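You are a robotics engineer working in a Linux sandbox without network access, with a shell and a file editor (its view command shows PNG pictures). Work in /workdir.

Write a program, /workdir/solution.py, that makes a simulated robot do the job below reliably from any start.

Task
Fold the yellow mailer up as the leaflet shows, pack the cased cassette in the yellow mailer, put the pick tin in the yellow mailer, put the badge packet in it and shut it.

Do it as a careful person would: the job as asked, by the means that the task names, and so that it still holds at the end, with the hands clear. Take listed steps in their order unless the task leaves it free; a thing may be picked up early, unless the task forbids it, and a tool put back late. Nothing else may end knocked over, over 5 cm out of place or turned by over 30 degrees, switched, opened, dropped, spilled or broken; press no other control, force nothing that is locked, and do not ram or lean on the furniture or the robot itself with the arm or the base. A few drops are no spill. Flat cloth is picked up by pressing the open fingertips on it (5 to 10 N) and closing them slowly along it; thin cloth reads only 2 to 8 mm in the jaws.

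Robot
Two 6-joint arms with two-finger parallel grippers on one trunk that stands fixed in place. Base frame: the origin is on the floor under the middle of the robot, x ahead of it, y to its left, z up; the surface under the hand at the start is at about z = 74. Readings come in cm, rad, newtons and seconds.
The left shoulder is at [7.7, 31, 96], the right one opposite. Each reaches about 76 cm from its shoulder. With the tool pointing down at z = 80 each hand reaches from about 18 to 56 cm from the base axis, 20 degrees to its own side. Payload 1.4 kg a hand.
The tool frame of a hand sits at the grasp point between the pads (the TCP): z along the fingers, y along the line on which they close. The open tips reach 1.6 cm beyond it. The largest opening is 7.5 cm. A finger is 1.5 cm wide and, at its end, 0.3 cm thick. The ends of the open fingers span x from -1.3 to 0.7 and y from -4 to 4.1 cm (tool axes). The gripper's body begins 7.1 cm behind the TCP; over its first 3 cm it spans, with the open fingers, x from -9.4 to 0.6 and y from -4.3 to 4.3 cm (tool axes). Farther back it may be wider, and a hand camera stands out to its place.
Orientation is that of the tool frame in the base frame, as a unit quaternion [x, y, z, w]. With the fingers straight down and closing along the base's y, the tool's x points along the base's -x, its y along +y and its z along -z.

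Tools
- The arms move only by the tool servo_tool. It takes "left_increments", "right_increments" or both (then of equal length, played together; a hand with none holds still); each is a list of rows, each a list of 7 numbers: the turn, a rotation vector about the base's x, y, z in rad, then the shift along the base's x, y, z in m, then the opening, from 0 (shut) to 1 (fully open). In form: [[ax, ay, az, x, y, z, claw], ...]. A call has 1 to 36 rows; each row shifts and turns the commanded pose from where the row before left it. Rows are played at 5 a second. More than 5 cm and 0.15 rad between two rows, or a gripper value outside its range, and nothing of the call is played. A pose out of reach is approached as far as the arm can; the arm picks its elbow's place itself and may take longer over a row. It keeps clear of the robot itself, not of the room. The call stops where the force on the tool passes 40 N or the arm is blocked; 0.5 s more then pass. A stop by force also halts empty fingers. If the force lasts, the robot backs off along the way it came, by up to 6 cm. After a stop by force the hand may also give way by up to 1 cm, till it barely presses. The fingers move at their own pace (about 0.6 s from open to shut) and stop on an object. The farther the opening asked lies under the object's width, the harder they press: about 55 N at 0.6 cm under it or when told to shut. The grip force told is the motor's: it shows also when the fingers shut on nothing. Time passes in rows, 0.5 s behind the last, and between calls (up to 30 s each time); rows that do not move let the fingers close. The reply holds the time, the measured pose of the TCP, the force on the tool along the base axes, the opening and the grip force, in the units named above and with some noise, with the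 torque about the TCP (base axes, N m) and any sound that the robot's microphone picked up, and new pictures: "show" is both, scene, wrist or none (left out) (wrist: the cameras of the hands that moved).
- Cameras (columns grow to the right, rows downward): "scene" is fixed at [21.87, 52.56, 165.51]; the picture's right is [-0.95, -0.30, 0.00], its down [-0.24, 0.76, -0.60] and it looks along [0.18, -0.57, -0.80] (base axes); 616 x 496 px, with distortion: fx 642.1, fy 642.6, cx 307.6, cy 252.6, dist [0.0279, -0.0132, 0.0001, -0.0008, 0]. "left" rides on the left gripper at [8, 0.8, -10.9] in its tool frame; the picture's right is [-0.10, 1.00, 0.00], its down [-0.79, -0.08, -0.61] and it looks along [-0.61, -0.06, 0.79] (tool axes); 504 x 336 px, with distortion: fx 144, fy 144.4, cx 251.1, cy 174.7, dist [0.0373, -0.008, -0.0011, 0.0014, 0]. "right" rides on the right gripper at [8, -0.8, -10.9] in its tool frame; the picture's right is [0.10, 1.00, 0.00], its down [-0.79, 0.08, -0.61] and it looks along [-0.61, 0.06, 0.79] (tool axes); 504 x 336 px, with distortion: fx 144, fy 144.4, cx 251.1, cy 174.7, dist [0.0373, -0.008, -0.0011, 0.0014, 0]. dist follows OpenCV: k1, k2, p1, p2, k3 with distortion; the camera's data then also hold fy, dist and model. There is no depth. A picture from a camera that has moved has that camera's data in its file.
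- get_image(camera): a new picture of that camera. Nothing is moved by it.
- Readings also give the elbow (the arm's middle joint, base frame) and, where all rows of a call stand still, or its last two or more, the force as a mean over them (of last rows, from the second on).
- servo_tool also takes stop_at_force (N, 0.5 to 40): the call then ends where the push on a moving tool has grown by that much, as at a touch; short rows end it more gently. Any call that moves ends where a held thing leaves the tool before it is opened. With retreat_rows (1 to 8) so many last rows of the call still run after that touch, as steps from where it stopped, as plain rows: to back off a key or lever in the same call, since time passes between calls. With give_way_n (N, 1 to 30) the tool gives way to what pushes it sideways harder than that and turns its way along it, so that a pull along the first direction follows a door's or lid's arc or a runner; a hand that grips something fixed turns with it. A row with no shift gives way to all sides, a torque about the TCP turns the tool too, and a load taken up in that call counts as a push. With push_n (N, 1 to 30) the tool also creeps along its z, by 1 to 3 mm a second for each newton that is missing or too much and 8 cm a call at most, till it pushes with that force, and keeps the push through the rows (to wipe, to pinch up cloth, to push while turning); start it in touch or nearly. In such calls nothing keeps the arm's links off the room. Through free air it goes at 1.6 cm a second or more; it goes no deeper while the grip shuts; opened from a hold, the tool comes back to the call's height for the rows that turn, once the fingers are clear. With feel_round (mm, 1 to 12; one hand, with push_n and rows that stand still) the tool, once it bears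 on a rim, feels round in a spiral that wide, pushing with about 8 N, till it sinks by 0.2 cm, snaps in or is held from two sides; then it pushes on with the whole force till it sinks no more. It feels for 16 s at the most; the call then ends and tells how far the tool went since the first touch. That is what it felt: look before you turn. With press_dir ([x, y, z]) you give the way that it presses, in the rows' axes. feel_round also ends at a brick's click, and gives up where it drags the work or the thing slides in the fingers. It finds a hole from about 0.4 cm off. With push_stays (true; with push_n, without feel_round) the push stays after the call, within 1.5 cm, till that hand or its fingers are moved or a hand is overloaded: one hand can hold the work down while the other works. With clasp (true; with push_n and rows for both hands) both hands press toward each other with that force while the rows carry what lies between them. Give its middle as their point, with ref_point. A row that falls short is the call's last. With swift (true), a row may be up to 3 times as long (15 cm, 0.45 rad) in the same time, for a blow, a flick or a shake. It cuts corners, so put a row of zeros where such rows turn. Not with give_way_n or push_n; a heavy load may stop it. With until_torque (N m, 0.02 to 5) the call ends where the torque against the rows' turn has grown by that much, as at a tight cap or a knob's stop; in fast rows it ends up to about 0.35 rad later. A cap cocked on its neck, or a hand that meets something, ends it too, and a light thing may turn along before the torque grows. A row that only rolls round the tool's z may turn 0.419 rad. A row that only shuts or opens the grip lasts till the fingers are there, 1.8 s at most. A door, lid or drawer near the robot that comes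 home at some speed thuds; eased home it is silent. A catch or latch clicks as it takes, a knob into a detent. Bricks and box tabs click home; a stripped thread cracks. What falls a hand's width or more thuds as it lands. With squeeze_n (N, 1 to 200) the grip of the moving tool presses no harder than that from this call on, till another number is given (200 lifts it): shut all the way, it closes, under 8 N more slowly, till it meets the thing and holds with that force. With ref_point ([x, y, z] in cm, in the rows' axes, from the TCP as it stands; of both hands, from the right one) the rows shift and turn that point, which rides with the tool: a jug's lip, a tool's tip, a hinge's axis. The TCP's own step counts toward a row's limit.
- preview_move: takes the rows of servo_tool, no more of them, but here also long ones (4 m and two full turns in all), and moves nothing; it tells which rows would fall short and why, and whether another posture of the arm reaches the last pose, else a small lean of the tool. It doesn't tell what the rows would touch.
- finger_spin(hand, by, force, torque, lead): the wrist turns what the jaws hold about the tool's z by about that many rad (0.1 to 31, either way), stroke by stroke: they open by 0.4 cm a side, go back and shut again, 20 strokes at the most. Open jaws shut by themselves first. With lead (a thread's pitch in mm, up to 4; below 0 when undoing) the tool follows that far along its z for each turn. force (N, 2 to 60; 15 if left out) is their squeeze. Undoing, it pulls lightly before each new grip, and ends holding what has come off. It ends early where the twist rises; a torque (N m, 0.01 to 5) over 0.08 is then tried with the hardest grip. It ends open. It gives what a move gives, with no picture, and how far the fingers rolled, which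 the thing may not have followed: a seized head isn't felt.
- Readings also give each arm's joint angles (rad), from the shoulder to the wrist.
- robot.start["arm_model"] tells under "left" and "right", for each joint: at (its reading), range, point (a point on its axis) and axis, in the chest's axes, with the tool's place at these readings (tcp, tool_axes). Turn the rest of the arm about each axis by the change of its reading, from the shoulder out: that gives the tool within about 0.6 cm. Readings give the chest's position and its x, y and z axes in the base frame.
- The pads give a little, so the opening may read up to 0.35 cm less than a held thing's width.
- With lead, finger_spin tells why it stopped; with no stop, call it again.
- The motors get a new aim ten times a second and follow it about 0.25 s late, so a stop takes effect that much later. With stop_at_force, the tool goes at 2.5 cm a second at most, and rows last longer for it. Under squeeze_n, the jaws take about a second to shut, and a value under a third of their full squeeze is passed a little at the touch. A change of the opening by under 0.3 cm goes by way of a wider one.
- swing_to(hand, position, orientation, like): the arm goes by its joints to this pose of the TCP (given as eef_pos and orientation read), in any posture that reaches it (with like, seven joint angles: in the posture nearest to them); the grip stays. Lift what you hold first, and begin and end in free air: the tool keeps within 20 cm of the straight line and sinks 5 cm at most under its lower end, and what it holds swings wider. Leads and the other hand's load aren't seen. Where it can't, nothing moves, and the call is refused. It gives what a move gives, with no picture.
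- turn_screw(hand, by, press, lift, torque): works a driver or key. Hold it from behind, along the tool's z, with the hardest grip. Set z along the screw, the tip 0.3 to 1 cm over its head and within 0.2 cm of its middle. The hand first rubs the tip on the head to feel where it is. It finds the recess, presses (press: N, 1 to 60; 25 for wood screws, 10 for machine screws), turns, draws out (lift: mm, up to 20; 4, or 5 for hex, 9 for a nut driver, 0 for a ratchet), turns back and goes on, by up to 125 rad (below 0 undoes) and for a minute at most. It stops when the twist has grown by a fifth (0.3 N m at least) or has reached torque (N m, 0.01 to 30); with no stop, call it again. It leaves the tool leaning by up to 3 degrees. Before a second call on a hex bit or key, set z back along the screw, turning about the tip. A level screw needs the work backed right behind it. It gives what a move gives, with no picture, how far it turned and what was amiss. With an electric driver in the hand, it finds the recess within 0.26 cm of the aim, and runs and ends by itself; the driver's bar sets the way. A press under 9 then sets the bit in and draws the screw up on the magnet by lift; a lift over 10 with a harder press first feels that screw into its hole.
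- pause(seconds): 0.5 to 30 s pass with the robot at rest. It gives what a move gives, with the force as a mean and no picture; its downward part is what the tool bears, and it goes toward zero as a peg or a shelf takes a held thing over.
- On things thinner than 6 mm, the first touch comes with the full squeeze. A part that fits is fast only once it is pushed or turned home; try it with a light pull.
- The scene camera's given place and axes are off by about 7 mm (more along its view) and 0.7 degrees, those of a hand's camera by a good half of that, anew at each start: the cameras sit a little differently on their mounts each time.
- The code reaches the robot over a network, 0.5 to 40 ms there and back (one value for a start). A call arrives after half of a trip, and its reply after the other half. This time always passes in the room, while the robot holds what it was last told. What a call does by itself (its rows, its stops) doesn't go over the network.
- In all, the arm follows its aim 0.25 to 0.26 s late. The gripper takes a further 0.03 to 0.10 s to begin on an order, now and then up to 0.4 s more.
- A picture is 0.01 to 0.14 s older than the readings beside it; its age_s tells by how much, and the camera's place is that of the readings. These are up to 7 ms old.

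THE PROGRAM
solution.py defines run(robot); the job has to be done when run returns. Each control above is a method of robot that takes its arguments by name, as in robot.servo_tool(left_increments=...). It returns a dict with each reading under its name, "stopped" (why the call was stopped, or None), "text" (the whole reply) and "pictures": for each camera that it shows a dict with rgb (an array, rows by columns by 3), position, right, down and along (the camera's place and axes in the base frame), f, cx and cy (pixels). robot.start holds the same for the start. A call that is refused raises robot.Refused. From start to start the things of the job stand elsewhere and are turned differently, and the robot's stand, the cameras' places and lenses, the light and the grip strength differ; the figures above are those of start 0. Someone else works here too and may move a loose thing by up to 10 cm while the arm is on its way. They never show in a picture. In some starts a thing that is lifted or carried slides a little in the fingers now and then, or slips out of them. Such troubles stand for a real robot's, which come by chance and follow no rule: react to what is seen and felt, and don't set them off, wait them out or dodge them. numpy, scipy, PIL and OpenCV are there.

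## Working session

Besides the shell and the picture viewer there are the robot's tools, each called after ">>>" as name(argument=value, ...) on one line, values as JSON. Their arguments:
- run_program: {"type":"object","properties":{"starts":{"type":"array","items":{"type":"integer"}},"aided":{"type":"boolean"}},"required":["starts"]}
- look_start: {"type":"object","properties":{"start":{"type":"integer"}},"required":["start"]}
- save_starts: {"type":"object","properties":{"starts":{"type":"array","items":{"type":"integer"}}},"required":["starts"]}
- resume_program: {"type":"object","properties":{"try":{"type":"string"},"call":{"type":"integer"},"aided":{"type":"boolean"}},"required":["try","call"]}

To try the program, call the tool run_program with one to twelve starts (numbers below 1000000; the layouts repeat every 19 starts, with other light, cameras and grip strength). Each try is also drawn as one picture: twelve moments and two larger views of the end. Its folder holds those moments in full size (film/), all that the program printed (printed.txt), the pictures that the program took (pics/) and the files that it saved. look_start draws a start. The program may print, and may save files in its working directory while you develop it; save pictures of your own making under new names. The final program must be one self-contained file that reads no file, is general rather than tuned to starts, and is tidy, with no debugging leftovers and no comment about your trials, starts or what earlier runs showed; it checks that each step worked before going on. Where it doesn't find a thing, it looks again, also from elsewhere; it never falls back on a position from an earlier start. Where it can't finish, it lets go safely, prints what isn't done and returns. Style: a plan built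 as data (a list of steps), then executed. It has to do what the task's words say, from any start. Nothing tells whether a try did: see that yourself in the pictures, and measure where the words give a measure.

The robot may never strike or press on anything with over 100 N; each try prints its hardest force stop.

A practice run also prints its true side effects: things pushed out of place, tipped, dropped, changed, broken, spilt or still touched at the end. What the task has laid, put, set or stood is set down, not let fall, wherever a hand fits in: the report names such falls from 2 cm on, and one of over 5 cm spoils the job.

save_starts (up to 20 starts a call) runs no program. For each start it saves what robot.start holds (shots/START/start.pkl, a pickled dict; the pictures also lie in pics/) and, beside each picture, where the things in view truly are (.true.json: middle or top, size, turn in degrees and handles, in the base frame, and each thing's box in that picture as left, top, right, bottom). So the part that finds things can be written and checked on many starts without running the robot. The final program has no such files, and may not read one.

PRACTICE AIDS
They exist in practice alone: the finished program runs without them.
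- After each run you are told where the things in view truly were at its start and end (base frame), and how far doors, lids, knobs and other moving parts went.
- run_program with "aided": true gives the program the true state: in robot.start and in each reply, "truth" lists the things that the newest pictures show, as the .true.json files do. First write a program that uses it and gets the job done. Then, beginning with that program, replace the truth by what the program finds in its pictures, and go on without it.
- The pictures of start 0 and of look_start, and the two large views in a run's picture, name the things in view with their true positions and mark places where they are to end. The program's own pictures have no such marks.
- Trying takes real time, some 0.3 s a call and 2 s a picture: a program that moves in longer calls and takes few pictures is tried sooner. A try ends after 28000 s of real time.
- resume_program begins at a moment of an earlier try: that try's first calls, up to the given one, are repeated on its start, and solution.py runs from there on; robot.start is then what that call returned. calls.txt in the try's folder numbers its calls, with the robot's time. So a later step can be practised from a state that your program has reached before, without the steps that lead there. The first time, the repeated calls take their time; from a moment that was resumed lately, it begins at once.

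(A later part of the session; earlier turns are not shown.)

```bash
cd /workdir; cat dev/b_move.py dev/f_job.py dev/i_plan.py
```

```text
# ---------------------------------------------------------------- moving

class Trouble(Exception):
    """A step did not work out."""


class Hands:
    """Both arms: their commanded poses, their readings, and moves given as true poses."""

    CORNERS = np.array([*product((-9.4, 0.6), (-4.3, 4.3), (-7.1, -10)), *product((6.7, 9.3), (-2, 2), (-9.6, -12.2)),
                        *product((-7.4, -1.4), (-3, 3), [-20])])

    def __init__(self, robot):
        self.robot = robot
        self.reading = robot.start
        chest = np.array(robot.start["chest position"])
        self.arm = {side: Kinematics(robot.start["arm_model"][side], chest) for side in SIDES}
        self.command = {side: self.read_pose(side) for side in SIDES}
        self.aim = dict(self.command)
        self.opening = {side: JAWS for side in SIDES}
        self.clicks = 0

    def read_pose(self, side):
        rotation = Rotation.from_quat(self.reading[side + "_orientation"]).as_matrix()
        return frame(self.reading[side + "_eef_pos"], rotation)

    def pose(self, side):
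        return self.arm[side].actual(self.read_pose(side))

    def force(self, side):
        return np.array(self.reading[side + "_force"])

    def width(self, side):
        return self.reading[side + "_gripper_width"]

    def reaches(self, side, *poses):
        """Whether the arm gets to all these poses with the hand clear of the table and of the robot's shelf."""
        for pose in poses:
            x, y, z = carry(pose, self.CORNERS).T
            if z.min() < TABLE + 0.8 or np.any((x < 17.5) & (abs(y) < 43) & (z < 88)):
                return False
            arm = self.arm[side]
            if arm.solve(pose)[1] < 0 or arm.solve(arm.command_for(pose))[1] < 0.05:
                return False
        return True

    @staticmethod
    def row(start, end, opening):
        step = gap(start, end)
        return [*map(float, np.r_[step[3:], step[:3] / 100, np.clip(opening / JAWS, 0, 1)])]

    def play(self, rows, **options):
        """Sends each hand's rows of (command pose, opening); returns why and in which row the arms stopped early."""
        for first in range(0, len(next(iter(rows.values()))), 36):
            increments = {}
            for side in rows:
                increments[side + "_increments"] = []
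                for pose, opening in rows[side][first:first + 36]:
                    increments[side + "_increments"].append(self.row(self.command[side], pose, opening))
                    self.command[side], self.opening[side] = pose, opening
            self.reading = self.robot.servo_tool(**increments, **options)
            lines, stopped = self.reading["text"].splitlines(), self.reading["stopped"]
            self.clicks += sum(line.count("click") for line in lines if "heard" in line)
            if stopped:
                number = re.search(r"row (\d+)", stopped)
                row = first + (int(number[1]) - 1 if number else 0)
                self.opening.update({side: path[min(row, len(path) - 1)][1] for side, path in rows.items()})
                self.take_up()
                return stopped, row
            for side in rows:
                miss = np.linalg.norm(gap(self.read_pose(side), self.command[side]) * (1, 1, 1, 12, 12, 12))
                if miss > 3 and any(f"{side} hand out of reach" in line for line in lines):
                    return f"fell short with the {side} hand", first
        return None, None

    def gets_to(self, side, pose):
        """Whether the robot would take a hand to a true pose, with the other hand where it is."""
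        row = self.row(self.command[side], self.arm[side].command_for(pose), self.opening[side])
        return "fall short" not in self.robot.preview_move(**{side + "_increments": [row]})["text"]

    def reset(self, side):
        """Makes the robot's commanded pose the one noted here, which a stop may have parted."""
        pose = self.command[side]
        with suppress(self.robot.Refused):
            self.reading = self.robot.swing_to(hand=side, position=pose[:3, 3].tolist(),
                                               orientation=Rotation.from_matrix(pose[:3, :3]).as_quat().tolist(),
                                               like=list(self.reading[side + "_joint angles"]))

    def take_up(self):
        """After a stop: commands both hands to stay where they are."""
        for side in SIDES:
            self.command[side] = self.read_pose(side)
            self.reset(side)

    def wait(self, seconds):
        """Lets time pass. A stop takes the pressure off both hands, so they then press again."""
        self.reading = self.robot.pause(seconds=seconds)
        if self.reading["stopped"]:
            self.take_up()
            self.move({side: [(self.aim[side], self.opening[side])] for side in SIDES}, step=0.7)

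    def move(self, paths, step=4.0, rest=0, resumes=3, **options):
        """Moves hands together along straight legs through their lists of (true pose, opening)."""
        rows, aims, legs = {side: [] for side in paths}, dict(self.aim), []
        for leg in range(max(len(path) for path in paths.values())):
            goals = {side: path[min(leg, len(path) - 1)] for side, path in paths.items()}
            starts = {side: rows[side][-1] if rows[side] else (self.command[side], self.opening[side]) for side in paths}
            ends = {side: self.arm[side].command_for(goals[side][0]) for side in paths}
            spans = [gap(starts[side][0], ends[side]) for side in paths]
            count = max(max(np.linalg.norm(s[:3]) / step, np.linalg.norm(s[3:]) / 0.13) for s in spans)
            count = max(1, int(np.ceil(count - 0.1)))
            legs += [leg] * count
            for side, (goal, opening) in goals.items():
                start, before = starts[side]
                rows[side] += [(blend(start, ends[side], share), before + share * (opening - before))
                               for share in np.arange(1, count + 1) / count]
                aims[side] = goal
        for side in rows:
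            for pose, _ in rows[side]:
                if self.arm[side].solve(pose)[1] < 0:
                    raise Trouble(f"the {side} hand cannot reach {pose[:3, 3].round()}")
        self.aim = aims
        stopped, row = self.play({side: rows[side] + rows[side][-1:] * rest for side in rows}, **options)
        if stopped:
            # Card that snaps out from between open fingers ends a call, though nothing was meant to be held.
            snapped = "left the tool" in stopped and all(self.opening[side] for side in paths if f"{side} hand" in stopped)
            if not (snapped and resumes):
                raise Trouble(f"the arms {stopped}")
            leg = legs[min(row, len(legs) - 1)]
            left = {side: paths.get(side, [])[leg:] or [(aims[side], self.opening[side])] for side in SIDES}
            self.aim = {side: self.pose(side) for side in SIDES}
            self.move(left, step, rest, resumes - 1, **options)


# ---------------------------------------------------------------- the job at hand

WORLD = np.eye(4)

# Opposite corners of the folded tray, of its upright lid with the wings, and of the tuck flap.
OPEN_BOX = [((-9.6, -6.6, 0), (9.6, 6.8, 7.8)), ((-14.7, 6.3, 8), (14.7, 7.8, 18.6)), ((-8, 7, 18), (8, 8.8, 26))]


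def put(point, rotation, aside=0.0, depth=1.6):
    """The pose of a tool so turned whose fingertip, this far aside of its middle, is at the point."""
    return frame(np.asarray(point) - rotation @ [0.05, aside, depth], rotation)


def leaning(x, y, z, lean=0):
    """In the mailer's frame: fingertips at a point, with the hand's back and its lean toward the lid."""
    return put((x, y, z), attitude(90, lean, 90))


def raised(pose, height):
    return frame((0, 0, height)) @ pose


def backed(pose, distance):
    return pose @ frame((0, 0, -distance))


def squared(x, y):
    """The mailer's pose at a place on the table, with its lid away from the robot."""
    return frame((x, y, TABLE), turn(Z, -90))


class Job:
    """The robot and what it knows. Paths are lists of (tool pose, opening), by default in the mailer's frame."""

    def __init__(self, robot):
        self.robot = robot
        self.hands = Hands(robot)
        self.mailer = Mailer(self.hands)
        self.items = {item.name: item for item in things_to_pack()}
        self.room = None
        self.middle = -4.0
        self.packing = False
        self.unsure = {}

    @property
    def folds(self):
        return self.mailer.folds

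    @property
    def box(self):
        """The pose of the box while it stands open to be packed."""
        return self.mailer.pose if self.packing else None

    def loose(self, but):
        """The items still on the table, but for one."""
        return [item for item in self.items.values() if item is not but and not item.packed]

    def views(self, *cameras):
        return [self.mailer.view(camera, self.robot.get_image(camera=camera)["pictures"][camera])
                for camera in cameras or ("scene", *SIDES)]

    def expect(self, name, angle, low, high):
        """Notes that a fold is about to change, so that the next look measures it."""
        self.folds[name], self.unsure[name] = angle, (low, high)

    def look(self, doubt=1.0):
        views = self.views()
        if not self.mailer.track(views, doubt, self.unsure):
            raise Trouble("the mailer does not look as expected")
        self.unsure = {}
        return views

    def move(self, paths, base=None, **options):
        base = self.mailer.pose if base is None else base
        paths = {side: [(base @ pose, opening) for pose, opening in path] for side, path in paths.items()}
        self.hands.move(paths, **options)

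    def go(self, side, *path, **options):
        self.move({side: path}, **options)

    def aim(self, side):
        return invert(self.mailer.pose) @ self.hands.aim[side]

    def grip(self, side, opening, **options):
        self.go(side, (self.aim(side), opening), **options)

    def rise(self, side, height=12):
        """Takes a hand straight up to at least this height over the table."""
        now = self.aim(side)
        if now[2, 3] < height - 1:
            self.go(side, (raised(now, height - now[2, 3]), self.hands.opening[side]))

    def pinch(self, side, low, high, **options):
        """Shuts the fingers and makes sure that they hold something of about this thickness."""
        self.grip(side, 0, rest=2, **options)
        self.check_hold(side, low, high)

    def check_hold(self, side, low, high):
        if not low < self.hands.width(side) < high:
            raise Trouble(f"the {side} fingers read {self.hands.width(side):.1f} cm")

    def reaches(self, side, *poses):
        return self.hands.reaches(side, *[self.mailer.pose @ pose for pose in poses])

    def is_clear(self, side, poses, box, opening=JAWS):
        """Whether a hand, with a thing in it, gets to these poses in the world and keeps off the open box, if any."""
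        def clearance(pose):
            balls = np.r_[arm_balls(self.hands.arm[side], pose, opening), [[*pose[:3, 3], min(4, opening)]]]
            points = carry(invert(box), balls[:, :3])
            return min((np.linalg.norm(points - np.clip(points, *corners), axis=1) - balls[:, 3]).min()
                       for corners in OPEN_BOX)

        return self.hands.reaches(side, *poses) and (box is None or all(clearance(pose) > 0.7 for pose in poses))

    def way_round(self, side, start, goal, box):
        """Poses in the world that lead to a goal, as far out from the box as they need to be; None if there are none."""
        if box is None:
            return [goal]
        outward = SIDES[side] * box[:3, 0]
        for distance in (-99, 23, 28, 33):
            way = [frame(outward * max(0, distance - outward @ (pose - box)[:3, 3])) @ pose for pose in (start, goal)]
            legs = [(a, b, np.linalg.norm(gap(a, b) * (1, 1, 1, 9, 9, 9))) for a, b in zip([start, *way], [*way, goal])]
            poses = [blend(a, b, 1 - along / length) for a, b, length in legs for along in np.arange(0, length - 0.1, 4)]
            if self.is_clear(side, poses, box):
                return [*way, goal]
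        return None

    def travel(self, side, goal, opening, **options):
        """Takes a hand to a pose in the world, round the box if that is in the way."""
        way = self.way_round(side, self.hands.aim[side], goal, self.box) or [goal]
        self.go(side, *[(pose, opening) for pose in way], base=WORLD, **options)

    def easiest(self, side, choices, poses_for):
        """The first choice whose poses are all in reach."""
        for choice in choices:
            if self.reaches(side, *poses_for(choice)):
                return choice
        raise Trouble(f"the work is out of the {side} hand's reach")

    def towards(self, place, share=1.0):
        """The motion, in the mailer's frame, that takes the mailer this share of the way to a place."""
        return invert(self.mailer.pose) @ blend(self.mailer.pose, place, share)

    def hold_down(self, side, x, y, lean, opening, depth, asides=(0, 35)):
        """Presses the fingertips on card that lies on the table, leaning the hand as far as its reach needs."""
        def hand(z, lean, aside):
            return put((x, y, z), attitude(90, lean, 90 + SIDES[side] * aside))

        choices = product([*range(lean, 50, 5), *range(lean - 5, -1, -5)], asides)
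        choice = self.easiest(side, choices, lambda choice: [hand(z, *choice) for z in (12, -depth)])
        self.go(side, (hand(12, *choice), opening), (hand(1.5, *choice), opening))
        self.go(side, (hand(CARD - depth, *choice), opening), step=0.7)

    def miss(self, side, pose):
        """The shift, in the mailer's frame, from where the tool is to a pose."""
        return pose[:3, 3] - carry(invert(self.mailer.pose), self.hands.pose(side)[:3, 3])

    def drag(self, paths, extra=6, limit=7.0):
        """Slides pressed fingertips along paths, leading each hand by as much as friction holds it back."""
        leads = dict.fromkeys(paths, np.zeros(3))
        last = len(next(iter(paths.values()))) - 1
        for index in [*range(last), *[last] * extra]:
            self.move({side: [(frame(leads[side]) @ path[index], self.hands.opening[side])] for side, path in paths.items()},
                      step=1.0)
            misses = {side: self.miss(side, path[index]) * (1, 1, 0) for side, path in paths.items()}
            for side, path in paths.items():
                lead = np.clip(leads[side] + 0.7 * misses[side], -limit, limit)
                ahead = raised(path[min(index + 1, last)], 1)
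                leads[side] = next((lead * share for share in (1, 0.75, 0.5) if self.reaches(side, frame(lead * share) @ ahead)), 0 * lead)
            if index == last and np.abs(list(misses.values())).max() < 0.5:
                break
        self.move({side: [(path[-1], self.hands.opening[side])] for side, path in paths.items()})

    def stand_by(self, *sides):
        """Takes hands up and out to the sides, from where their cameras see the work."""
        paths = {}
        for side in sides or SIDES:
            now, opening = self.hands.aim[side], self.hands.opening[side]
            home = put((34, self.middle - SIDES[side] * 21, TABLE + 17), attitude(0, 20, 0))
            rise = max(0, TABLE + 13 - now[2, 3])
            ways = [frame(now[:3, 3] + rise * Z, blend(now, home, share)[:3, :3]) for share in (0, 0.25, 0.5, 1)]
            up = next((way for way in ways if self.hands.reaches(side, way)), home)
            way = self.way_round(side, up, home, self.box) or [home]
            paths[side] = [(up, opening), *[(pose, 4) for pose in way]]
        self.move(paths, WORLD, squeeze_n=200)


# ---------------------------------------------------------------- the plan

# A step's "springs" name the folds that move if it has to let go midway: likely angle, least and most.
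Step = namedtuple("Step", "title act check arguments springs tries", defaults=(None, (), {}, 4))

BACK = {"back wall": (25, 0, 70)}
LID = {"lid": (15, -10, 100), "tuck": (45, 20, 100), "left lid wing": (55, -5, 95), "right lid wing": (55, -5, 95)}


def sprung_wall(side):
    return {f"{side} outer wall": (48, 0, 92), f"{side} wall top": (45, 0, 92), f"{side} inner wall": (35, 0, 100)}


PLAN = [
    Step("find the mailer and the things to pack", survey),
    Step("bring far things within reach", gather, all_in_reach),
    Step("choose where to fold", choose_middle),
    Step("make room for folding", make_room, has_room, ("ears",), tries=6),
    Step("square the blank up", square_up, is_square, tries=6),
    Step("fold the left back ear", fold_back_ear, back_ear_stands, ("left",), {"left back ear": (45, 0, 120)}),
    Step("fold the right back ear", fold_back_ear, back_ear_stands, ("right",), {"right back ear": (45, 0, 120)}),
    Step("make room for rolling the walls", make_room, has_room, ("walls",)),
    Step("crease the back wall", crease_back_wall, back_wall_stays, (18, 38.5), BACK),
    Step("crease the front wall", crease_front_wall, front_wall_is_creased, (), {"front wall": (15, 0, 50)}),
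    Step("bend the back wall further", crease_back_wall, back_wall_stays, (33, None), BACK),
    Step("raise the back wall halfway", crease_back_wall, back_wall_stays, (44, 41), BACK),
    Step("stand the front wall up", stand_front_wall, front_wall_stands, (), {"front wall": (60, 0, 120)}),
    Step("fold the right front ear in", fold_front_ear, front_ear_stands, ("right",), {"right front ear": (45, -20, 130)}),
    Step("fold the left front ear in", fold_front_ear, front_ear_stands, ("left",), {"left front ear": (45, -20, 130)}),
    Step("roll the left wall in", roll_wall, wall_is_rolled, ("left",), {"back wall": (45, 20, 95), **sprung_wall("left")}),
    Step("roll the right wall in", roll_wall, wall_is_rolled, ("right",), sprung_wall("right")),
    Step("set the box in the middle", place_box, box_is_placed),
    Step("pack the cased cassette", pack, is_packed, ("cased cassette",), tries=6),
    Step("pack the pick tin", pack, is_packed, ("pick tin",), tries=6),
    Step("pack the badge packet", pack, is_packed, ("badge packet",), tries=6),
    Step("crease the tuck flap", crease_tuck, tuck_is_creased, (), {"lid": (0, -10, 20), "tuck": (25, 0, 70)}),
    Step("fold the lid's wings in", enter_wings, wings_are_in, (), LID),
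    Step("shut the lid", shut_lid, lid_is_shut, (), {"lid": (45, 10, 100), "tuck": (50, 20, 100)}),
]


def let_go(job):
    """Opens both hands a little, backs them off the work and takes them up."""
    hands = job.hands
    for side in SIDES:
        opening = min(JAWS, max(3, hands.width(side) + 1))
        now = hands.aim[side] = hands.pose(side)
        job.go(side, (now, opening), base=WORLD, rest=2)
        if now[2, 3] < TABLE + 12 and hands.reaches(side, backed(now, 4)):
            with suppress(Trouble):
                job.go(side, (backed(now, 4), opening), base=WORLD, step=1.5)
    job.stand_by()
    for side in SIDES:
        hands.reset(side)


def recover(job, step):
    """After trouble: lets go and sees how things now stand; tells whether that worked."""
    try:
        let_go(job)
        if job.room:
            for name, limits in step.springs.items():
                if name not in job.mailer.locked:
                    job.expect(name, *limits)
            job.look(3)
        return True
    except (Trouble, job.robot.Refused) as trouble:
        print(f"Trouble while letting go: {trouble}.")
        return False


def carry_out(job, step):
    """Tries a step till its check passes; tells whether it did."""
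    for _ in range(step.tries):
        try:
            step.act(job, *step.arguments)
            seen = True
        except (Trouble, job.robot.Refused) as trouble:
            print(f"Trouble ({step.title}): {trouble}.")
            seen = recover(job, step) and step.check is not None
        if seen and (step.check is None or step.check(job, *step.arguments)):
            return True
        print(f"Not yet done: {step.title}.")
    return False


def run(robot):
    job = Job(robot)
    for index, step in enumerate(PLAN):
        if not carry_out(job, step):
            print("Not done: " + "; ".join(rest.title for rest in PLAN[index:]) + ".")
            return
    print("The mailer is folded, packed and shut.")
```

```bash
cd /workdir; cat dev/g_items.py; cat dev/x_dev.py
```

```text
# ---------------------------------------------------------------- steps: looking round and making room

def survey(job):
    """Looks at the blank from several sides, which also calibrates the arms, then finds the rest."""
    mailer = job.mailer
    views = job.views()
    mailer.search(views, 25, 180)
    middle = np.clip(mailer.pose[1, 3], -12, 2)
    for x, aside, height, yaw, lean, toward in [(38, 12, 15, 0, 10, 0), (42, 17, 14, 0, 55, 90), (32, 15, 15, 70, 10, 0),
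                                                (45, 12, 16, 0, 50, 0), (38, 29, 22, 0, 20, 0)]:
        job.move({side: [(put((x, middle - sign * aside, TABLE + height), attitude(sign * yaw, lean, sign * toward)), JAWS)]
                  for side, sign in SIDES.items()}, WORLD, rest=2)
        views += job.views()
    mailer.search(views[::2], 12, 40)
    mailer.errors = mailer.fit(views, np.geomspace(6, 0.5, 14), (3, 3, 0.1, 1, 1, 10))[0]
    if not mailer.track(views, 1, {}) or min(np.divide(*mailer.support(views[camera::3])) for camera in range(3)) < 0.6:
        raise Trouble("the cameras do not agree on the flat mailer")
    for item in job.items.values():
        if item.search(views[:3] + views[-6:]) < 0.62:
            find(job, item)
    job.room = Room(views, mailer, job.items.values())


def find(job, item):
    """Looks for an item from more and more places."""
    sign = SIDES[item.side]
    for x, aside in [(None, None), (36, 26), (46, 19), (30, 14), (44, 34), (30, 34)]:
        if x:
            job.travel(item.side, put((x, job.middle - sign * aside, TABLE + 22), attitude(0, 25, 0)), JAWS, rest=2)
        if item.search(job.views("scene", item.side)) > 0.62:
            return
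    raise Trouble(f"the {item.name} is not to be seen")


def is_too_far(job, item):
    """Whether a flat item lies beyond all grasps that are steep enough to be sure."""
    grasps = [grasp for grasp in all_grasps() if not grasp.short and grasp.lean <= 30]
    return item.size[2] < 3 and not any(job.hands.reaches(item.side, item.pose @ holding(item, grasp, True))
                                        for grasp in grasps)


def draw_near(job, item):
    """Puts the fingertips behind or on a flat item and slides it toward the arm."""
    def hand(ahead, z, lean=45):
        x, y, _ = item.pose[:3, 3] - job.hands.arm[side].points[0]
        azimuth = np.degrees(np.arctan2(y, x))
        point = level(item.pose)[:3, 3] + ahead * heading(azimuth) + z * Z
        return put(point, attitude(azimuth, lean, azimuth))

    side = item.side
    job.travel(side, hand(-10, 15, 35), 2.5, rest=2)
    find(job, item)
    ahead = next((ahead for ahead in range(5, -3, -1) if job.hands.reaches(side, hand(ahead, 0.7), hand(ahead, 5))), None)
    if ahead is None:
        raise Trouble(f"the {item.name} is out of reach")
    job.go(side, (hand(ahead, 5), 2.5), base=WORLD)
    job.go(side, (hand(ahead, 0.7), 2.5), (hand(ahead - 9, 0.5, 38), 2.5), base=WORLD, step=1)
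    job.go(side, (hand(ahead - 9, 6, 35), 2.5), (hand(-16, 15, 25), 2.5), base=WORLD, rest=2)
    find(job, item)


def is_hemmed_in(job, item):
    """Whether the fingers cannot get down round a flat item."""
    return item.size[2] < 3 and (item.stuck or not any(can_take(job, item, item.pose, grasp, job.box)
                                                       for grasp in all_grasps()))


def draw_clear(job, item):
    """Presses the shut fingers on a flat item and slides it to the nearest open place."""
    def hand(pose, z, lean):
        x, y, _ = item.pose[:3, 3] - job.hands.arm[side].points[0]
        azimuth = np.degrees(np.arctan2(y, x))
        return put(pose[:3, 3] + (item.size[2] / 2 + z) * Z, attitude(azimuth, lean, azimuth))

    def way_to(shift, lean):
        beyond = frame(1.2 * shift) @ item.pose
        return [hand(item.pose, 7, lean), hand(item.pose, -1.2, lean), hand(beyond, -1.2, lean), hand(beyond, 7, lean)]

    def is_open(place):
        around = item.footprint(place, 1, 3)
        return (job.room.is_free(around).all() and not any(other.covers(around, 0).any() for other in job.loose(item))
                and (job.packing or not job.mailer.covers(carry(invert(job.mailer.pose), item.footprint(place, 0, 0))).any())
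                and any(can_take(job, item, place, grasp, job.box) for grasp in all_grasps()[:6]))

    side = item.side
    shifts = [distance * heading(angle) for distance in range(3, 14, 2) for angle in range(0, 360, 30)]
    ways = (way_to(shift, lean) for shift in shifts if is_open(frame(shift) @ item.pose) for lean in (25, 40, 0))
    way = next((way for way in ways if job.is_clear(side, way, job.box, 0)), None)
    if way is None:
        raise Trouble(f"there is no room round the {item.name}")
    above, pressed, *rest = way
    job.travel(side, above, 0, rest=1)
    if descend(job, side, [raised(pressed, 4.5), raised(pressed, 2.2), pressed], 0) < 2.2:
        job.go(side, *[(pose, 0) for pose in rest], base=WORLD, step=1)
    item.stuck = False
    job.stand_by(side)
    find(job, item)


def free_up(job, item):
    """Slides a flat item to where it can be picked up, if it cannot be where it lies."""
    if is_too_far(job, item):
        draw_near(job, item)
        job.stand_by(item.side)
    elif is_hemmed_in(job, item):
        draw_clear(job, item)


def gather(job):
    for item in job.items.values():
        free_up(job, item)


def all_in_reach(job):
    return not any(is_too_far(job, item) or is_hemmed_in(job, item) for item in job.items.values())


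def flat_place(job, y):
    """Where the blank is to lie for folding: on the table's edge at most, and short of what stands behind."""
    return squared(min(max(35, job.room.near + 6), job.room.far(y) - 32), y)


# Where the leaning hands pass low over the table, as (half width, from y, to y) in the blank's frame.
SWEPT_LOW = [(27, -3, 19)]
SWEPT_TALL = {"ears": [(35.5, 8.5, 29), (29.5, -1.5, 9), (26.5, -16, 0)], "walls": [(36.5, -16, 9), (22, 0, 33)]}


def barred(job, item, middle, stages):
    """A test for the points that the blank or a hand will sweep over in these stages of the work at this y."""
    flat = flat_place(job, middle)
    places = [blend(job.mailer.pose, flat, share) for share in np.linspace(0, 1, 6)] + [squared(41, middle)]
    places = [invert(place) for place in places]
    swept = [area for stage in stages for area in SWEPT_TALL[stage]] if item.size[2] > 3 else SWEPT_LOW

    def test(points):
        x, y, _ = carry(invert(flat), points).T
        return (any(np.any((abs(x) < half) & (low < y) & (y < high)) for half, low, high in swept)
                or any(job.mailer.covers(carry(place, points)).any() for place in places))
    return test


def in_the_way(job, middle, stage, margin):
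    """The items that have to be moved before a stage, the outermost first."""
    items = [item for item in job.items.values() if (stage == "ears" or item.size[2] > 3)
             and (barred(job, item, middle, [stage])(item.footprint(item.pose, margin, margin))
                  or item.size[2] < 3 and not can_pack(job, item, item.pose, margin))]
    return sorted(items, key=lambda item: -abs(item.pose[1, 3] - middle))


def way_out(job, item, middle, stage):
    """A way to take an item to where it can stay for the rest of the folding, or at least for this stage."""
    lasting = stage == "ears" and item.size[2] > 3 and way_aside(job, item, barred(job, item, middle, SWEPT_TALL))
    return lasting or way_aside(job, item, barred(job, item, middle, [stage]))


def choose_middle(job):
    """Picks the y for the folding that needs few things moved, with a place for each of them."""
    def trouble(middle):
        moves = len(in_the_way(job, middle, "ears", 1) + in_the_way(job, middle, "walls", 1))
        return 10 * moves + abs(middle - job.mailer.pose[1, 3]) / 2 + (middle + 4) ** 2 / 4

    def homeless(middle):
        poses, count = {item: item.pose for item in job.items.values()}, 0
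        for item in in_the_way(job, middle, "ears", 0.5):
            way = way_out(job, item, middle, "ears")
            count += way is None
            item.pose = way[1] if way else item.pose
        for item, pose in poses.items():
            item.pose = pose
        return count

    counts = {}
    for middle in sorted(range(-12, 5, 2), key=trouble):
        counts[middle] = homeless(middle)
        if not counts[middle]:
            break
    job.middle = min(counts, key=counts.get)


def make_room(job, stage):
    for item in in_the_way(job, job.middle, stage, 0.5):
        free_up(job, item)
        if way_out(job, item, job.middle, stage):
            move_aside(job, item, lambda: way_out(job, item, job.middle, stage))


def has_room(job, stage):
    return not any(is_hemmed_in(job, item) or way_out(job, item, job.middle, stage)
                   for item in in_the_way(job, job.middle, stage, -0.5))


def square_up(job):
    """Slides the blank to its place under the fingertips of both hands. It slips, so they go farther than it has to."""
    job.look(2)
    if is_square(job):
        return
    place = flat_place(job, job.middle)
    ends = np.array([[-12, 0, 0], [12, 0, 0]])
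    shares = np.linspace(0, min(1.6, 12 / abs(carry(job.towards(place), ends) - ends).max()), 8)

    def path_for(x, y, lean):
        rotation = job.towards(place)[:3, :3] @ attitude(90, lean, 90 + np.sign(x) * 30)
        return [put(carry(job.towards(place, share), (x, y, 0)), rotation) for share in shares]

    spots = {}
    for side, sign in SIDES.items():
        choices = [(sign * x, y, lean) for lean in (0, 15, 30) for x, y in ((12, 0), (10, 6), (16, 0), (10, -5), (9, 12))]
        spots[side] = job.easiest(side, choices, lambda spot: [raised(pose, z) for pose in path_for(*spot) for z in (0, 12)])
    job.move({side: [(raised(path_for(*spots[side])[0], 12), 0)] for side in SIDES})
    job.look(2)
    job.move({side: [(raised(path_for(*spots[side])[0], 2), 0)] for side in SIDES})
    job.move({side: [(raised(path_for(*spots[side])[0], -1.2), 0)] for side in SIDES}, step=1.0)
    job.drag({side: [raised(pose, -1.2) for pose in path_for(*spots[side])[1:]] for side in SIDES})
    job.mailer.pose = job.mailer.pose @ job.towards(place, shares[-1] / 1.6)
    job.stand_by()
    job.look(3)


def is_square(job):
    offset = gap(job.mailer.pose, flat_place(job, job.middle))
    return np.hypot(*offset[:2]) < 2.5 and abs(np.degrees(offset[5])) < 6


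# ---------------------------------------------------------------- steps: picking and packing

Grasp = namedtuple("Grasp", "skew short lean flip")

PACKING_PLACE = squared(40, -3)


def packing_grasps(item, skews=(0, 12, -12)):
    """The grasps with which the wrist passes the upright lid."""
    leans = (20, 26) if item.size[0] < 8 else (0, 10) if item.size[2] > 3 else [0]
    return [Grasp(*values) for values in product(skews, [0], leans, (0, 180))]


def all_grasps():
    return [Grasp(*values) for values in product((0, 12, -12, 24, -24), (0, 1.5), (0, 15, 30, -20, -30, 40), (0, 180))]


def holding(item, grasp, skewed=False):
    """The tool's pose in an item's frame. A skewed grasp turns the item square as the fingers shut."""
    height = max(item.size[2] - 2.5, 0.3 + 0.65 * np.sin(np.radians(abs(grasp.lean))))
    tool = put((-grasp.short, 0, height - item.size[2] / 2), attitude(*np.array([grasp.skew * skewed, grasp.lean, grasp.skew * skewed])))
    return frame(rotation=turn(Z, grasp.flip)) @ tool


def hovering(job, item, tool, box):
    """Where the hand can take its last look, or None; a standing item shows its colour only from the side."""
    aside = tool[:3, 1] * np.sign(tool[1, 1])
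    poses = [frame(7 * Z + distance * aside) @ tool for distance in ((12, -12, 8) if item.size[2] > 3 else [0])]
    return next((pose for pose in poses if pose[1, 3] > -50 and job.is_clear(item.side, [pose], box)), None)


def can_take(job, item, pose, grasp, box):
    tool = pose @ holding(item, grasp, True)
    tips = carry(tool, list(product((-2, 0.7), (-4.3, 4.3), [1])))
    return ((item.size[2] > 3 or job.room.is_free(item.footprint(pose, -2, 1.3)).all())
            and not any(other.covers(tips, 0).any() for other in job.loose(item))
            and job.is_clear(item.side, [tool, raised(tool, 9)], box) and hovering(job, item, tool, box) is not None)


def packing_poses(job, item, grasp):
    """In the mailer's frame: the tool beside the box, over it and down in it.
    A standing cassette goes along the back wall; the lying things go on the floor, or on a lying cassette."""
    cassette, height = job.items["cased cassette"], CARD + item.size[2] / 2
    if item.size[2] > 3:
        place = frame((item.slot, 3.4, height), turn(X, 6) @ turn(Z, 180))
    elif item is cassette:
        place = frame((item.slot, 0, height), turn(Z, 180))
    else:
        place = frame((item.slot, -1.1, height + cassette.size[2] * (cassette.size[2] < 3)), turn(Z, 90))
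    tool = place @ holding(item, grasp._replace(flip=0))
    above = frame((0, -2.4 * (item.size[2] > 3), 10)) @ tool
    return frame((SIDES[item.side] * 19 - item.slot, -2, 1)) @ above, above, tool


def way_in(job, item, pose, box, **limits):
    """A grasp for packing an item that lies at this pose, and the way from there to the box; None if there is none."""
    for grasp in packing_grasps(item, **limits):
        if can_take(job, item, pose, grasp, box):
            start = raised(pose @ holding(item, grasp, True), 5)
            way = job.way_round(item.side, start, box @ packing_poses(job, item, grasp)[0], box)
            if way:
                return grasp, [start, *way]
    return None


def can_pack(job, item, pose, margin, **limits):
    """Whether an item could be packed from a pose, even if the box came to stand a little nearer to it than planned."""
    box = frame(unit((pose - PACKING_PLACE)[:3, 3] * (1, 1, 0)) * (1.5 + margin)) @ PACKING_PLACE
    return way_in(job, item, pose, box if job.box is None else job.box, **limits) is not None


def sidle_up(item, tool):
    """A way round an item that barely fits the jaws: one finger comes down beside it and pushes, the other follows."""
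    def tipped(angle, push):
        aside = JAWS / 2 - item.size[1] / 2 + push
        return about(carry(tool, (0, JAWS / 2 - aside, 1.6)), along, angle) @ tool @ frame((0, -aside, 0))

    along = unit(np.cross(Z, tool[:3, 1]))
    return [raised(tipped(17, -1.4), 3), tipped(17, -1.4), tipped(17, 0.8), tipped(0, 1.3)]


def pick_up(job, item, plan):
    """Lifts an item, looking again just before. The plan gives a grasp and a place for it, which are returned."""
    side, opening = item.side, min(JAWS, item.size[1] + 3.3)
    for _ in range(4):
        way = plan()
        if way is None:
            raise Trouble(f"there is no way to move the {item.name}")
        before, grasp = item.pose, way[0]
        tool = before @ holding(item, grasp, True)
        job.travel(side, hovering(job, item, tool, job.box), opening, rest=2)
        match, item.pose = item.fit(job.views(side), before)
        change = gap(before, item.pose)
        if match < 0.5:
            find(job, item)
        elif np.linalg.norm(change[:3]) < 2 and abs(change[5]) < 0.2:
            tool = item.pose @ holding(item, grasp, True)
            tight = opening - item.size[1] < 1.5
            poses = sidle_up(item, tool) if tight else [raised(tool, 4), raised(tool, 2), tool]
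            job.go(side, (raised(tool, 6), opening), base=WORLD)
            if descend(job, side, poses, opening, 0.8 if tight else 1.5) > 1.4:
                item.stuck = True
                raise Trouble(f"the fingers do not get down beside the {item.name}")
            job.pinch(side, item.size[1] - 0.5, item.size[1] + 0.4, squeeze_n=25)
            job.go(side, (raised(poses[-1], 4), 0), base=WORLD, step=1.5)
            return way
    raise Trouble(f"the {item.name} keeps moving")


def descend(job, side, poses, opening, step=1.5):
    """Takes a hand down through poses as long as nothing holds it up; returns how far it stays above the last."""
    for pose in poses:
        job.go(side, (pose, opening), base=WORLD, step=step, rest=1)
        height = job.hands.pose(side)[2, 3]
        if height > pose[2, 3] + 1.6:
            break
    return height - poses[-1][2, 3]


def lower(job, item, tool, above):
    """Takes the held item down till the tool is at this pose; returns how far it stays above that."""
    job.go(item.side, (above, 0), base=WORLD, step=3)
    job.check_hold(item.side, item.size[1] - 0.5, item.size[1] + 0.4)
    return descend(job, item.side, [raised(tool, 4), raised(tool, 2), tool], 0)


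def release(job, item, above):
    opening = min(JAWS, job.hands.width(item.side) + 1.0)
    job.grip(item.side, opening, rest=2)
    job.go(item.side, (above, opening), base=WORLD, step=1.5, squeeze_n=200)


def set_down(job, item, tool):
    lower(job, item, tool, raised(tool, 4))
    release(job, item, raised(tool, 4))


def free_places(job, item, is_barred):
    """Places on the item's side of the table from which it can be packed, the nearest first."""
    spots = product(np.arange(22, 62, 1.5), np.arange(6, 54, 1.5) * -SIDES[item.side])
    for x, y in sorted(spots, key=lambda xy: np.linalg.norm(xy - item.pose[:2, 3])):
        centre = np.array([[x, y, TABLE]])
        if not job.room.is_free(centre).all() or is_barred(centre):
            continue
        for yaw in range(-80, 100, 20):
            place = frame((x, y, item.pose[2, 3]), turn(Z, yaw))
            fingers = item.footprint(place, 0.5, 2)
            if (job.room.is_free(fingers).all() and item.footprint(place, 0, 0)[:, 1].min() > job.room.right
                    and not any(other.covers(fingers, 0.5).any() for other in job.loose(item))
                    and not is_barred(item.footprint(place, 1.2, 1.2)) and can_pack(job, item, place, 1.2, skews=[0])):
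                yield place
                yield place @ frame(rotation=turn(Z, 180))


def way_aside(job, item, is_barred):
    """A grasp, and a free place not barred to which it can take the item; None if there is none."""
    places = list(islice(free_places(job, item, is_barred), 100))
    for grasp in all_grasps():
        if places and can_take(job, item, item.pose, grasp, job.box):
            start = raised(item.pose @ holding(item, grasp, True), 4)
            for place in places:
                tool = place @ holding(item, grasp)
                between = [blend(start, raised(tool, 4), share) for share in (1, 0.75, 0.5, 0.25)]
                if job.is_clear(item.side, [tool, *between], job.box):
                    return grasp, place
    return None


def move_aside(job, item, plan):
    grasp, item.pose = pick_up(job, item, plan)
    set_down(job, item, item.pose @ holding(item, grasp))
    job.stand_by(item.side)
    find(job, item)


def peek(job, item):
    """Looks into the box from above and notes whether the item is there."""
    job.go(item.side, (leaning(0, -2, 12, 15), 4), rest=2)
    views = job.look(1.5)
    reach = 2.2 if item.size[2] < 3 else 20
    item.packed = max(item.area_in_box(view, job.mailer.pose, reach) for view in views) > 4
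    job.go(item.side, (leaning(SIDES[item.side] * 16, -4, 14, 20), 4))
    job.stand_by(item.side)


def pack(job, name):
    """Puts an item in the box. If it does not go down there, it is taken back to where it lay."""
    def near_box(points):
        return (abs(carry(invert(job.box), points)[:, 0]) < 19).any()

    item = job.items[name]
    if item.lifted:
        peek(job, item)
        if item.packed:
            return
    find(job, item)
    free_up(job, item)
    if way_in(job, item, item.pose, job.box) is None:
        move_aside(job, item, lambda: way_aside(job, item, near_box))
    grasp, way = pick_up(job, item, lambda: way_in(job, item, item.pose, job.box))
    item.lifted = True
    job.go(item.side, *[(pose, 0) for pose in way], base=WORLD, step=3)
    job.check_hold(item.side, item.size[1] - 0.5, item.size[1] + 0.4)
    job.look(1.5)
    _, above, tool = (job.box @ pose for pose in packing_poses(job, item, grasp))
    if lower(job, item, tool, above) > 2.5:
        job.go(item.side, *[(pose, 0) for pose in [above, *way[::-1]]], base=WORLD, step=3)
        set_down(job, item, raised(way[0], -5))
        raise Trouble(f"the {name} does not go down into the box")
    release(job, item, above)
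    peek(job, item)


def is_packed(job, name):
    return job.items[name].packed
import pickle, base64, sys, time, traceback
np.set_printoptions(precision=1, suppress=True, linewidth=200)
LOG = open('log.txt', 'w')
def log(*a):
    print(*a, file=LOG); LOG.flush()
def short(n):
    return ''.join(w[0] for w in n.split()) if ' ' in n else n
def plain(v):
    if isinstance(v, np.ndarray): return ('nd', v.tolist())
    if isinstance(v, dict): return {k: plain(x) for k, x in v.items()}
    if isinstance(v, np.generic): return v.item()
    if isinstance(v, (list, tuple)): return type(v)(plain(x) for x in v)
    return v
def unplain(v):
    if isinstance(v, tuple) and len(v) == 2 and v[0] == 'nd': return np.array(v[1])
    if isinstance(v, dict): return {k: unplain(x) for k, x in v.items()}
    if isinstance(v, (list, tuple)): return type(v)(unplain(x) for x in v)
    return v
class Spy:
    def __init__(s, robot):
        s.real, s.start, s.Refused, s.calls, s.pics, s.job = robot, robot.start, robot.Refused, 0, 0, None
        s.truth, s.shown, s.t, s.lastpics, s.looks = {}, {}, 0, {}, []
        s.take(robot.start)
    def take(s, r):
        for t in r.get('truth') or []: s.truth[t['name']] = t
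        s.t = r.get('time_s', s.t)
    def angles(s):
        return {k[14:].replace(' flap', ''): t['now'] for k, t in s.truth.items() if 'now' in t and k.startswith('yellow')}
    def pose(s):
        m = s.truth.get('yellow mailer')
        return m and np.array([*m['centre'], m['yaw'], m['tilt']])
    def where(s):
        names = [f for f in traceback.extract_stack()[:-2] if f.name not in ('play', 'move', 'go', 'grip', 'pinch', 'both', 'carry_out', 'run', 'dev_run', '<module>', '<listcomp>', 'moved', 'servo_tool', 'pause') and f.filename == log.__code__.co_filename]
        return '>'.join(f'{f.name[:12]}:{f.lineno}' for f in names[-2:])
    def moved(s, r, sides):
        s.calls += 1; s.take(r); out = f'{s.calls} t{s.t:.0f} {s.where()}'
        job = s.job
        for h in sides:
            job.hands.reading = r
            tip = carry(invert(job.mailer.pose) @ job.hands.pose(h), [0, 0, 1.6])
            lag = invert(job.mailer.pose)[:3, :3] @ gap(job.hands.read_pose(h), job.hands.command[h])[:3]
            out += f" {h[0].upper()}{tip} lag{lag} F{(invert(job.mailer.pose)[:3,:3]@r[h+'_force']).round().astype(int)} w{r[h+'_gripper_width']:.2f}" + (f" g{r[h+'_grasp_force']:.0f}" if r[h+'_gripper_width']>0.5 and r[h+'_grasp_force']>1 else '')
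        out = ' '.join(out.split()).replace('[ ', '[')
        A = s.angles()
        ch = {k: v for k, v in A.items() if abs(v - s.shown.get(k, 0)) > 3}; s.shown.update(ch)
        if ch: out += ' | ' + ' '.join(f'{short(k)}={v:.0f}' for k, v in ch.items())
        p = s.pose()
        if p is not None and (abs(p - s.shown.get('M', 0)) > [0.4, 0.4, 0.4, 2, 3]).any(): s.shown['M'] = p; out += f' M{p}'
        for n in ('cased cassette', 'pick tin', 'badge packet'):
            t = s.truth.get(n)
            if t:
                p = np.array([*t['centre'], t['yaw'], t['tilt']])
                if (abs(p - s.shown.get(n, 0)) > [0.6, 0.6, 0.6, 5, 5]).any(): s.shown[n] = p; out += f' {n.split()[1]}{p}'
        for line in r['text'].splitlines():
            if 'heard' in line or 'reach' in line: out += ' !' + line.strip().replace('approached as far as the arm can: ','')[:90]
        if r['stopped']: out += ' STOP ' + str(r['stopped'])[:66]
        log(out)
        return r
    def servo_tool(s, **k):
        return s.moved(s.real.servo_tool(**k), [h for h in SIDES if h + '_increments' in k])
    def swing_to(s, **k):
        return s.moved(s.real.swing_to(**k), [k['hand']])
    def preview_move(s, **k):
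        r = s.real.preview_move(**k); s.calls += 1; log('   preview', r['text'][:110]); return r
    def pause(s, **k):
        return s.moved(s.real.pause(**k), [])
    def get_image(s, camera):
        r = s.real.get_image(camera=camera); s.calls += 1; s.pics += 1; s.take(r)
        s.lastpics[camera] = s.pics
        return r
def snapshot(job):
    spy = job.robot
    part = lambda o, *skip: {k: v for k, v in vars(o).items() if k not in skip}
    room = job.room and {**part(job.room), 'free': np.packbits(job.room.free).tobytes()}
    return plain(dict(call=spy.calls, truth=spy.truth, start={k: spy.start[k] for k in ('arm_model', 'chest position')},
                hands=part(job.hands, 'robot', 'arm', 'reading'), mailer=part(job.mailer, 'hands', 'outline'),
                items={n: part(i) for n, i in job.items.items()}, room=room, job=part(job, 'robot', 'hands', 'mailer', 'items', 'room')))
def restore(job, st):
    vars(job.hands).update(st['hands']); vars(job.mailer).update(st['mailer']); vars(job).update(st['job'])
    job.mailer.locked.add('base')
    for n, i in job.items.items(): vars(i).update(st['items'][n])
    if st['room']:
        job.room = Room.__new__(Room); vars(job.room).update(st['room'])
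        job.room.free = np.unpackbits(np.frombuffer(st['room']['free'], np.uint8)).reshape(Room.SHAPE) > 0
    for h in SIDES: job.hands.arm[h].error = job.mailer.errors[job.mailer.columns(h)]
_track = Mailer.track
def track(self, views, doubt, ranges):
    spy = self.hands.robot
    rec = dict(pics=dict(spy.lastpics), doubt=doubt, ranges=dict(ranges), call=spy.calls, truth=dict(spy.truth),
               reading={k: v for k, v in self.hands.reading.items() if k.startswith(('left', 'right'))},
               mailer={k: v for k, v in vars(self).items() if k not in ('hands', 'outline')})
    rec = plain(rec); rec['mailer']['locked'] = set(self.locked); t0 = time.process_time()
    ok = _track(self, views, doubt, ranges)
    spy.looks.append(rec); pickle.dump(spy.looks, open('looks.pkl', 'wb'), 2)
    f, c = self.support(views); A = spy.angles(); p = spy.pose()
    est = np.array([*self.pose[:3, 3], bearing(self.pose)])
    out = f'   LOOK{len(spy.looks)-1} pics..{spy.pics} {"ok" if ok else "FAILED"} {f/max(c,1):.2f}/{c} {time.process_time()-t0:.1f}s M{est}'
    if p is not None: out += f' err{np.r_[est[:2]-p[:2], wrap(est[3]-p[3])]}'
    out += ' ' + ' '.join(f'{short(k)}={v:.0f}' + (f'({A[k]:.0f})' if k in A else '') for k, v in self.folds.items() if k in ranges or abs(v - A.get(k, v)) > 6)
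    log(out)
    return ok
Mailer.track = track
_search, _fit = Item.search, Item.fit
DEPTH = [0]
def item_note(self, kind, match, pose):
    spy = SPY[0]; t = spy.truth.get(self.name)
    est = np.array([*pose[:3, 3], bearing(pose)]) if pose is not None else None
    log(f'   {kind} {self.name} pics..{spy.pics} {match:.2f} {est} size{self.size}' + (f" err{np.r_[est[:3]-t['centre'], wrap(est[3]-t['yaw'],180)]}" if t and pose is not None else ''))
def isearch(self, *a, **k):
    DEPTH[0] += 1; m = _search(self, *a, **k); DEPTH[0] -= 1; item_note(self, 'SEARCH', m, self.pose); return m
def ifit(self, *a, **k):
    r = _fit(self, *a, **k)
    if not DEPTH[0]: item_note(self, 'FIT', *r)
    return r
Item.search, Item.fit = isearch, ifit
SPY = []
_print = print
def print(*a, **k):
    _print(*a, **k)
    if 'file' not in k: log('#', *a)
def run(robot):
    st = STATE and unplain(pickle.loads(base64.b64decode(STATE)))
    spy = Spy(robot); SPY.append(spy)
    if st:
        spy.start.update(st['start']); spy.calls = st['call']; spy.truth = {**st['truth'], **spy.truth}
        spy.shown = spy.angles()
    job = spy.job = Job(spy); states = {}
    if st: restore(job, st)
    for index, step in enumerate(PLAN):
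        if st and index < st['index']: continue
        states[index] = {**snapshot(job), 'index': index}; pickle.dump(states, open('states.pkl', 'wb'), 2)
        if index >= STOP: print('stopped before', index, 't', spy.t); return
        log(f'== {index} {step.title} call {spy.calls} t {spy.t:.0f}')
        try: ok = carry_out(job, step)
        except Exception:
            print(traceback.format_exc()[-900:]); return
        if not ok: print('FAILED at', index, step.title, 't', spy.t); return
    print('ALL DONE t', spy.t)
```

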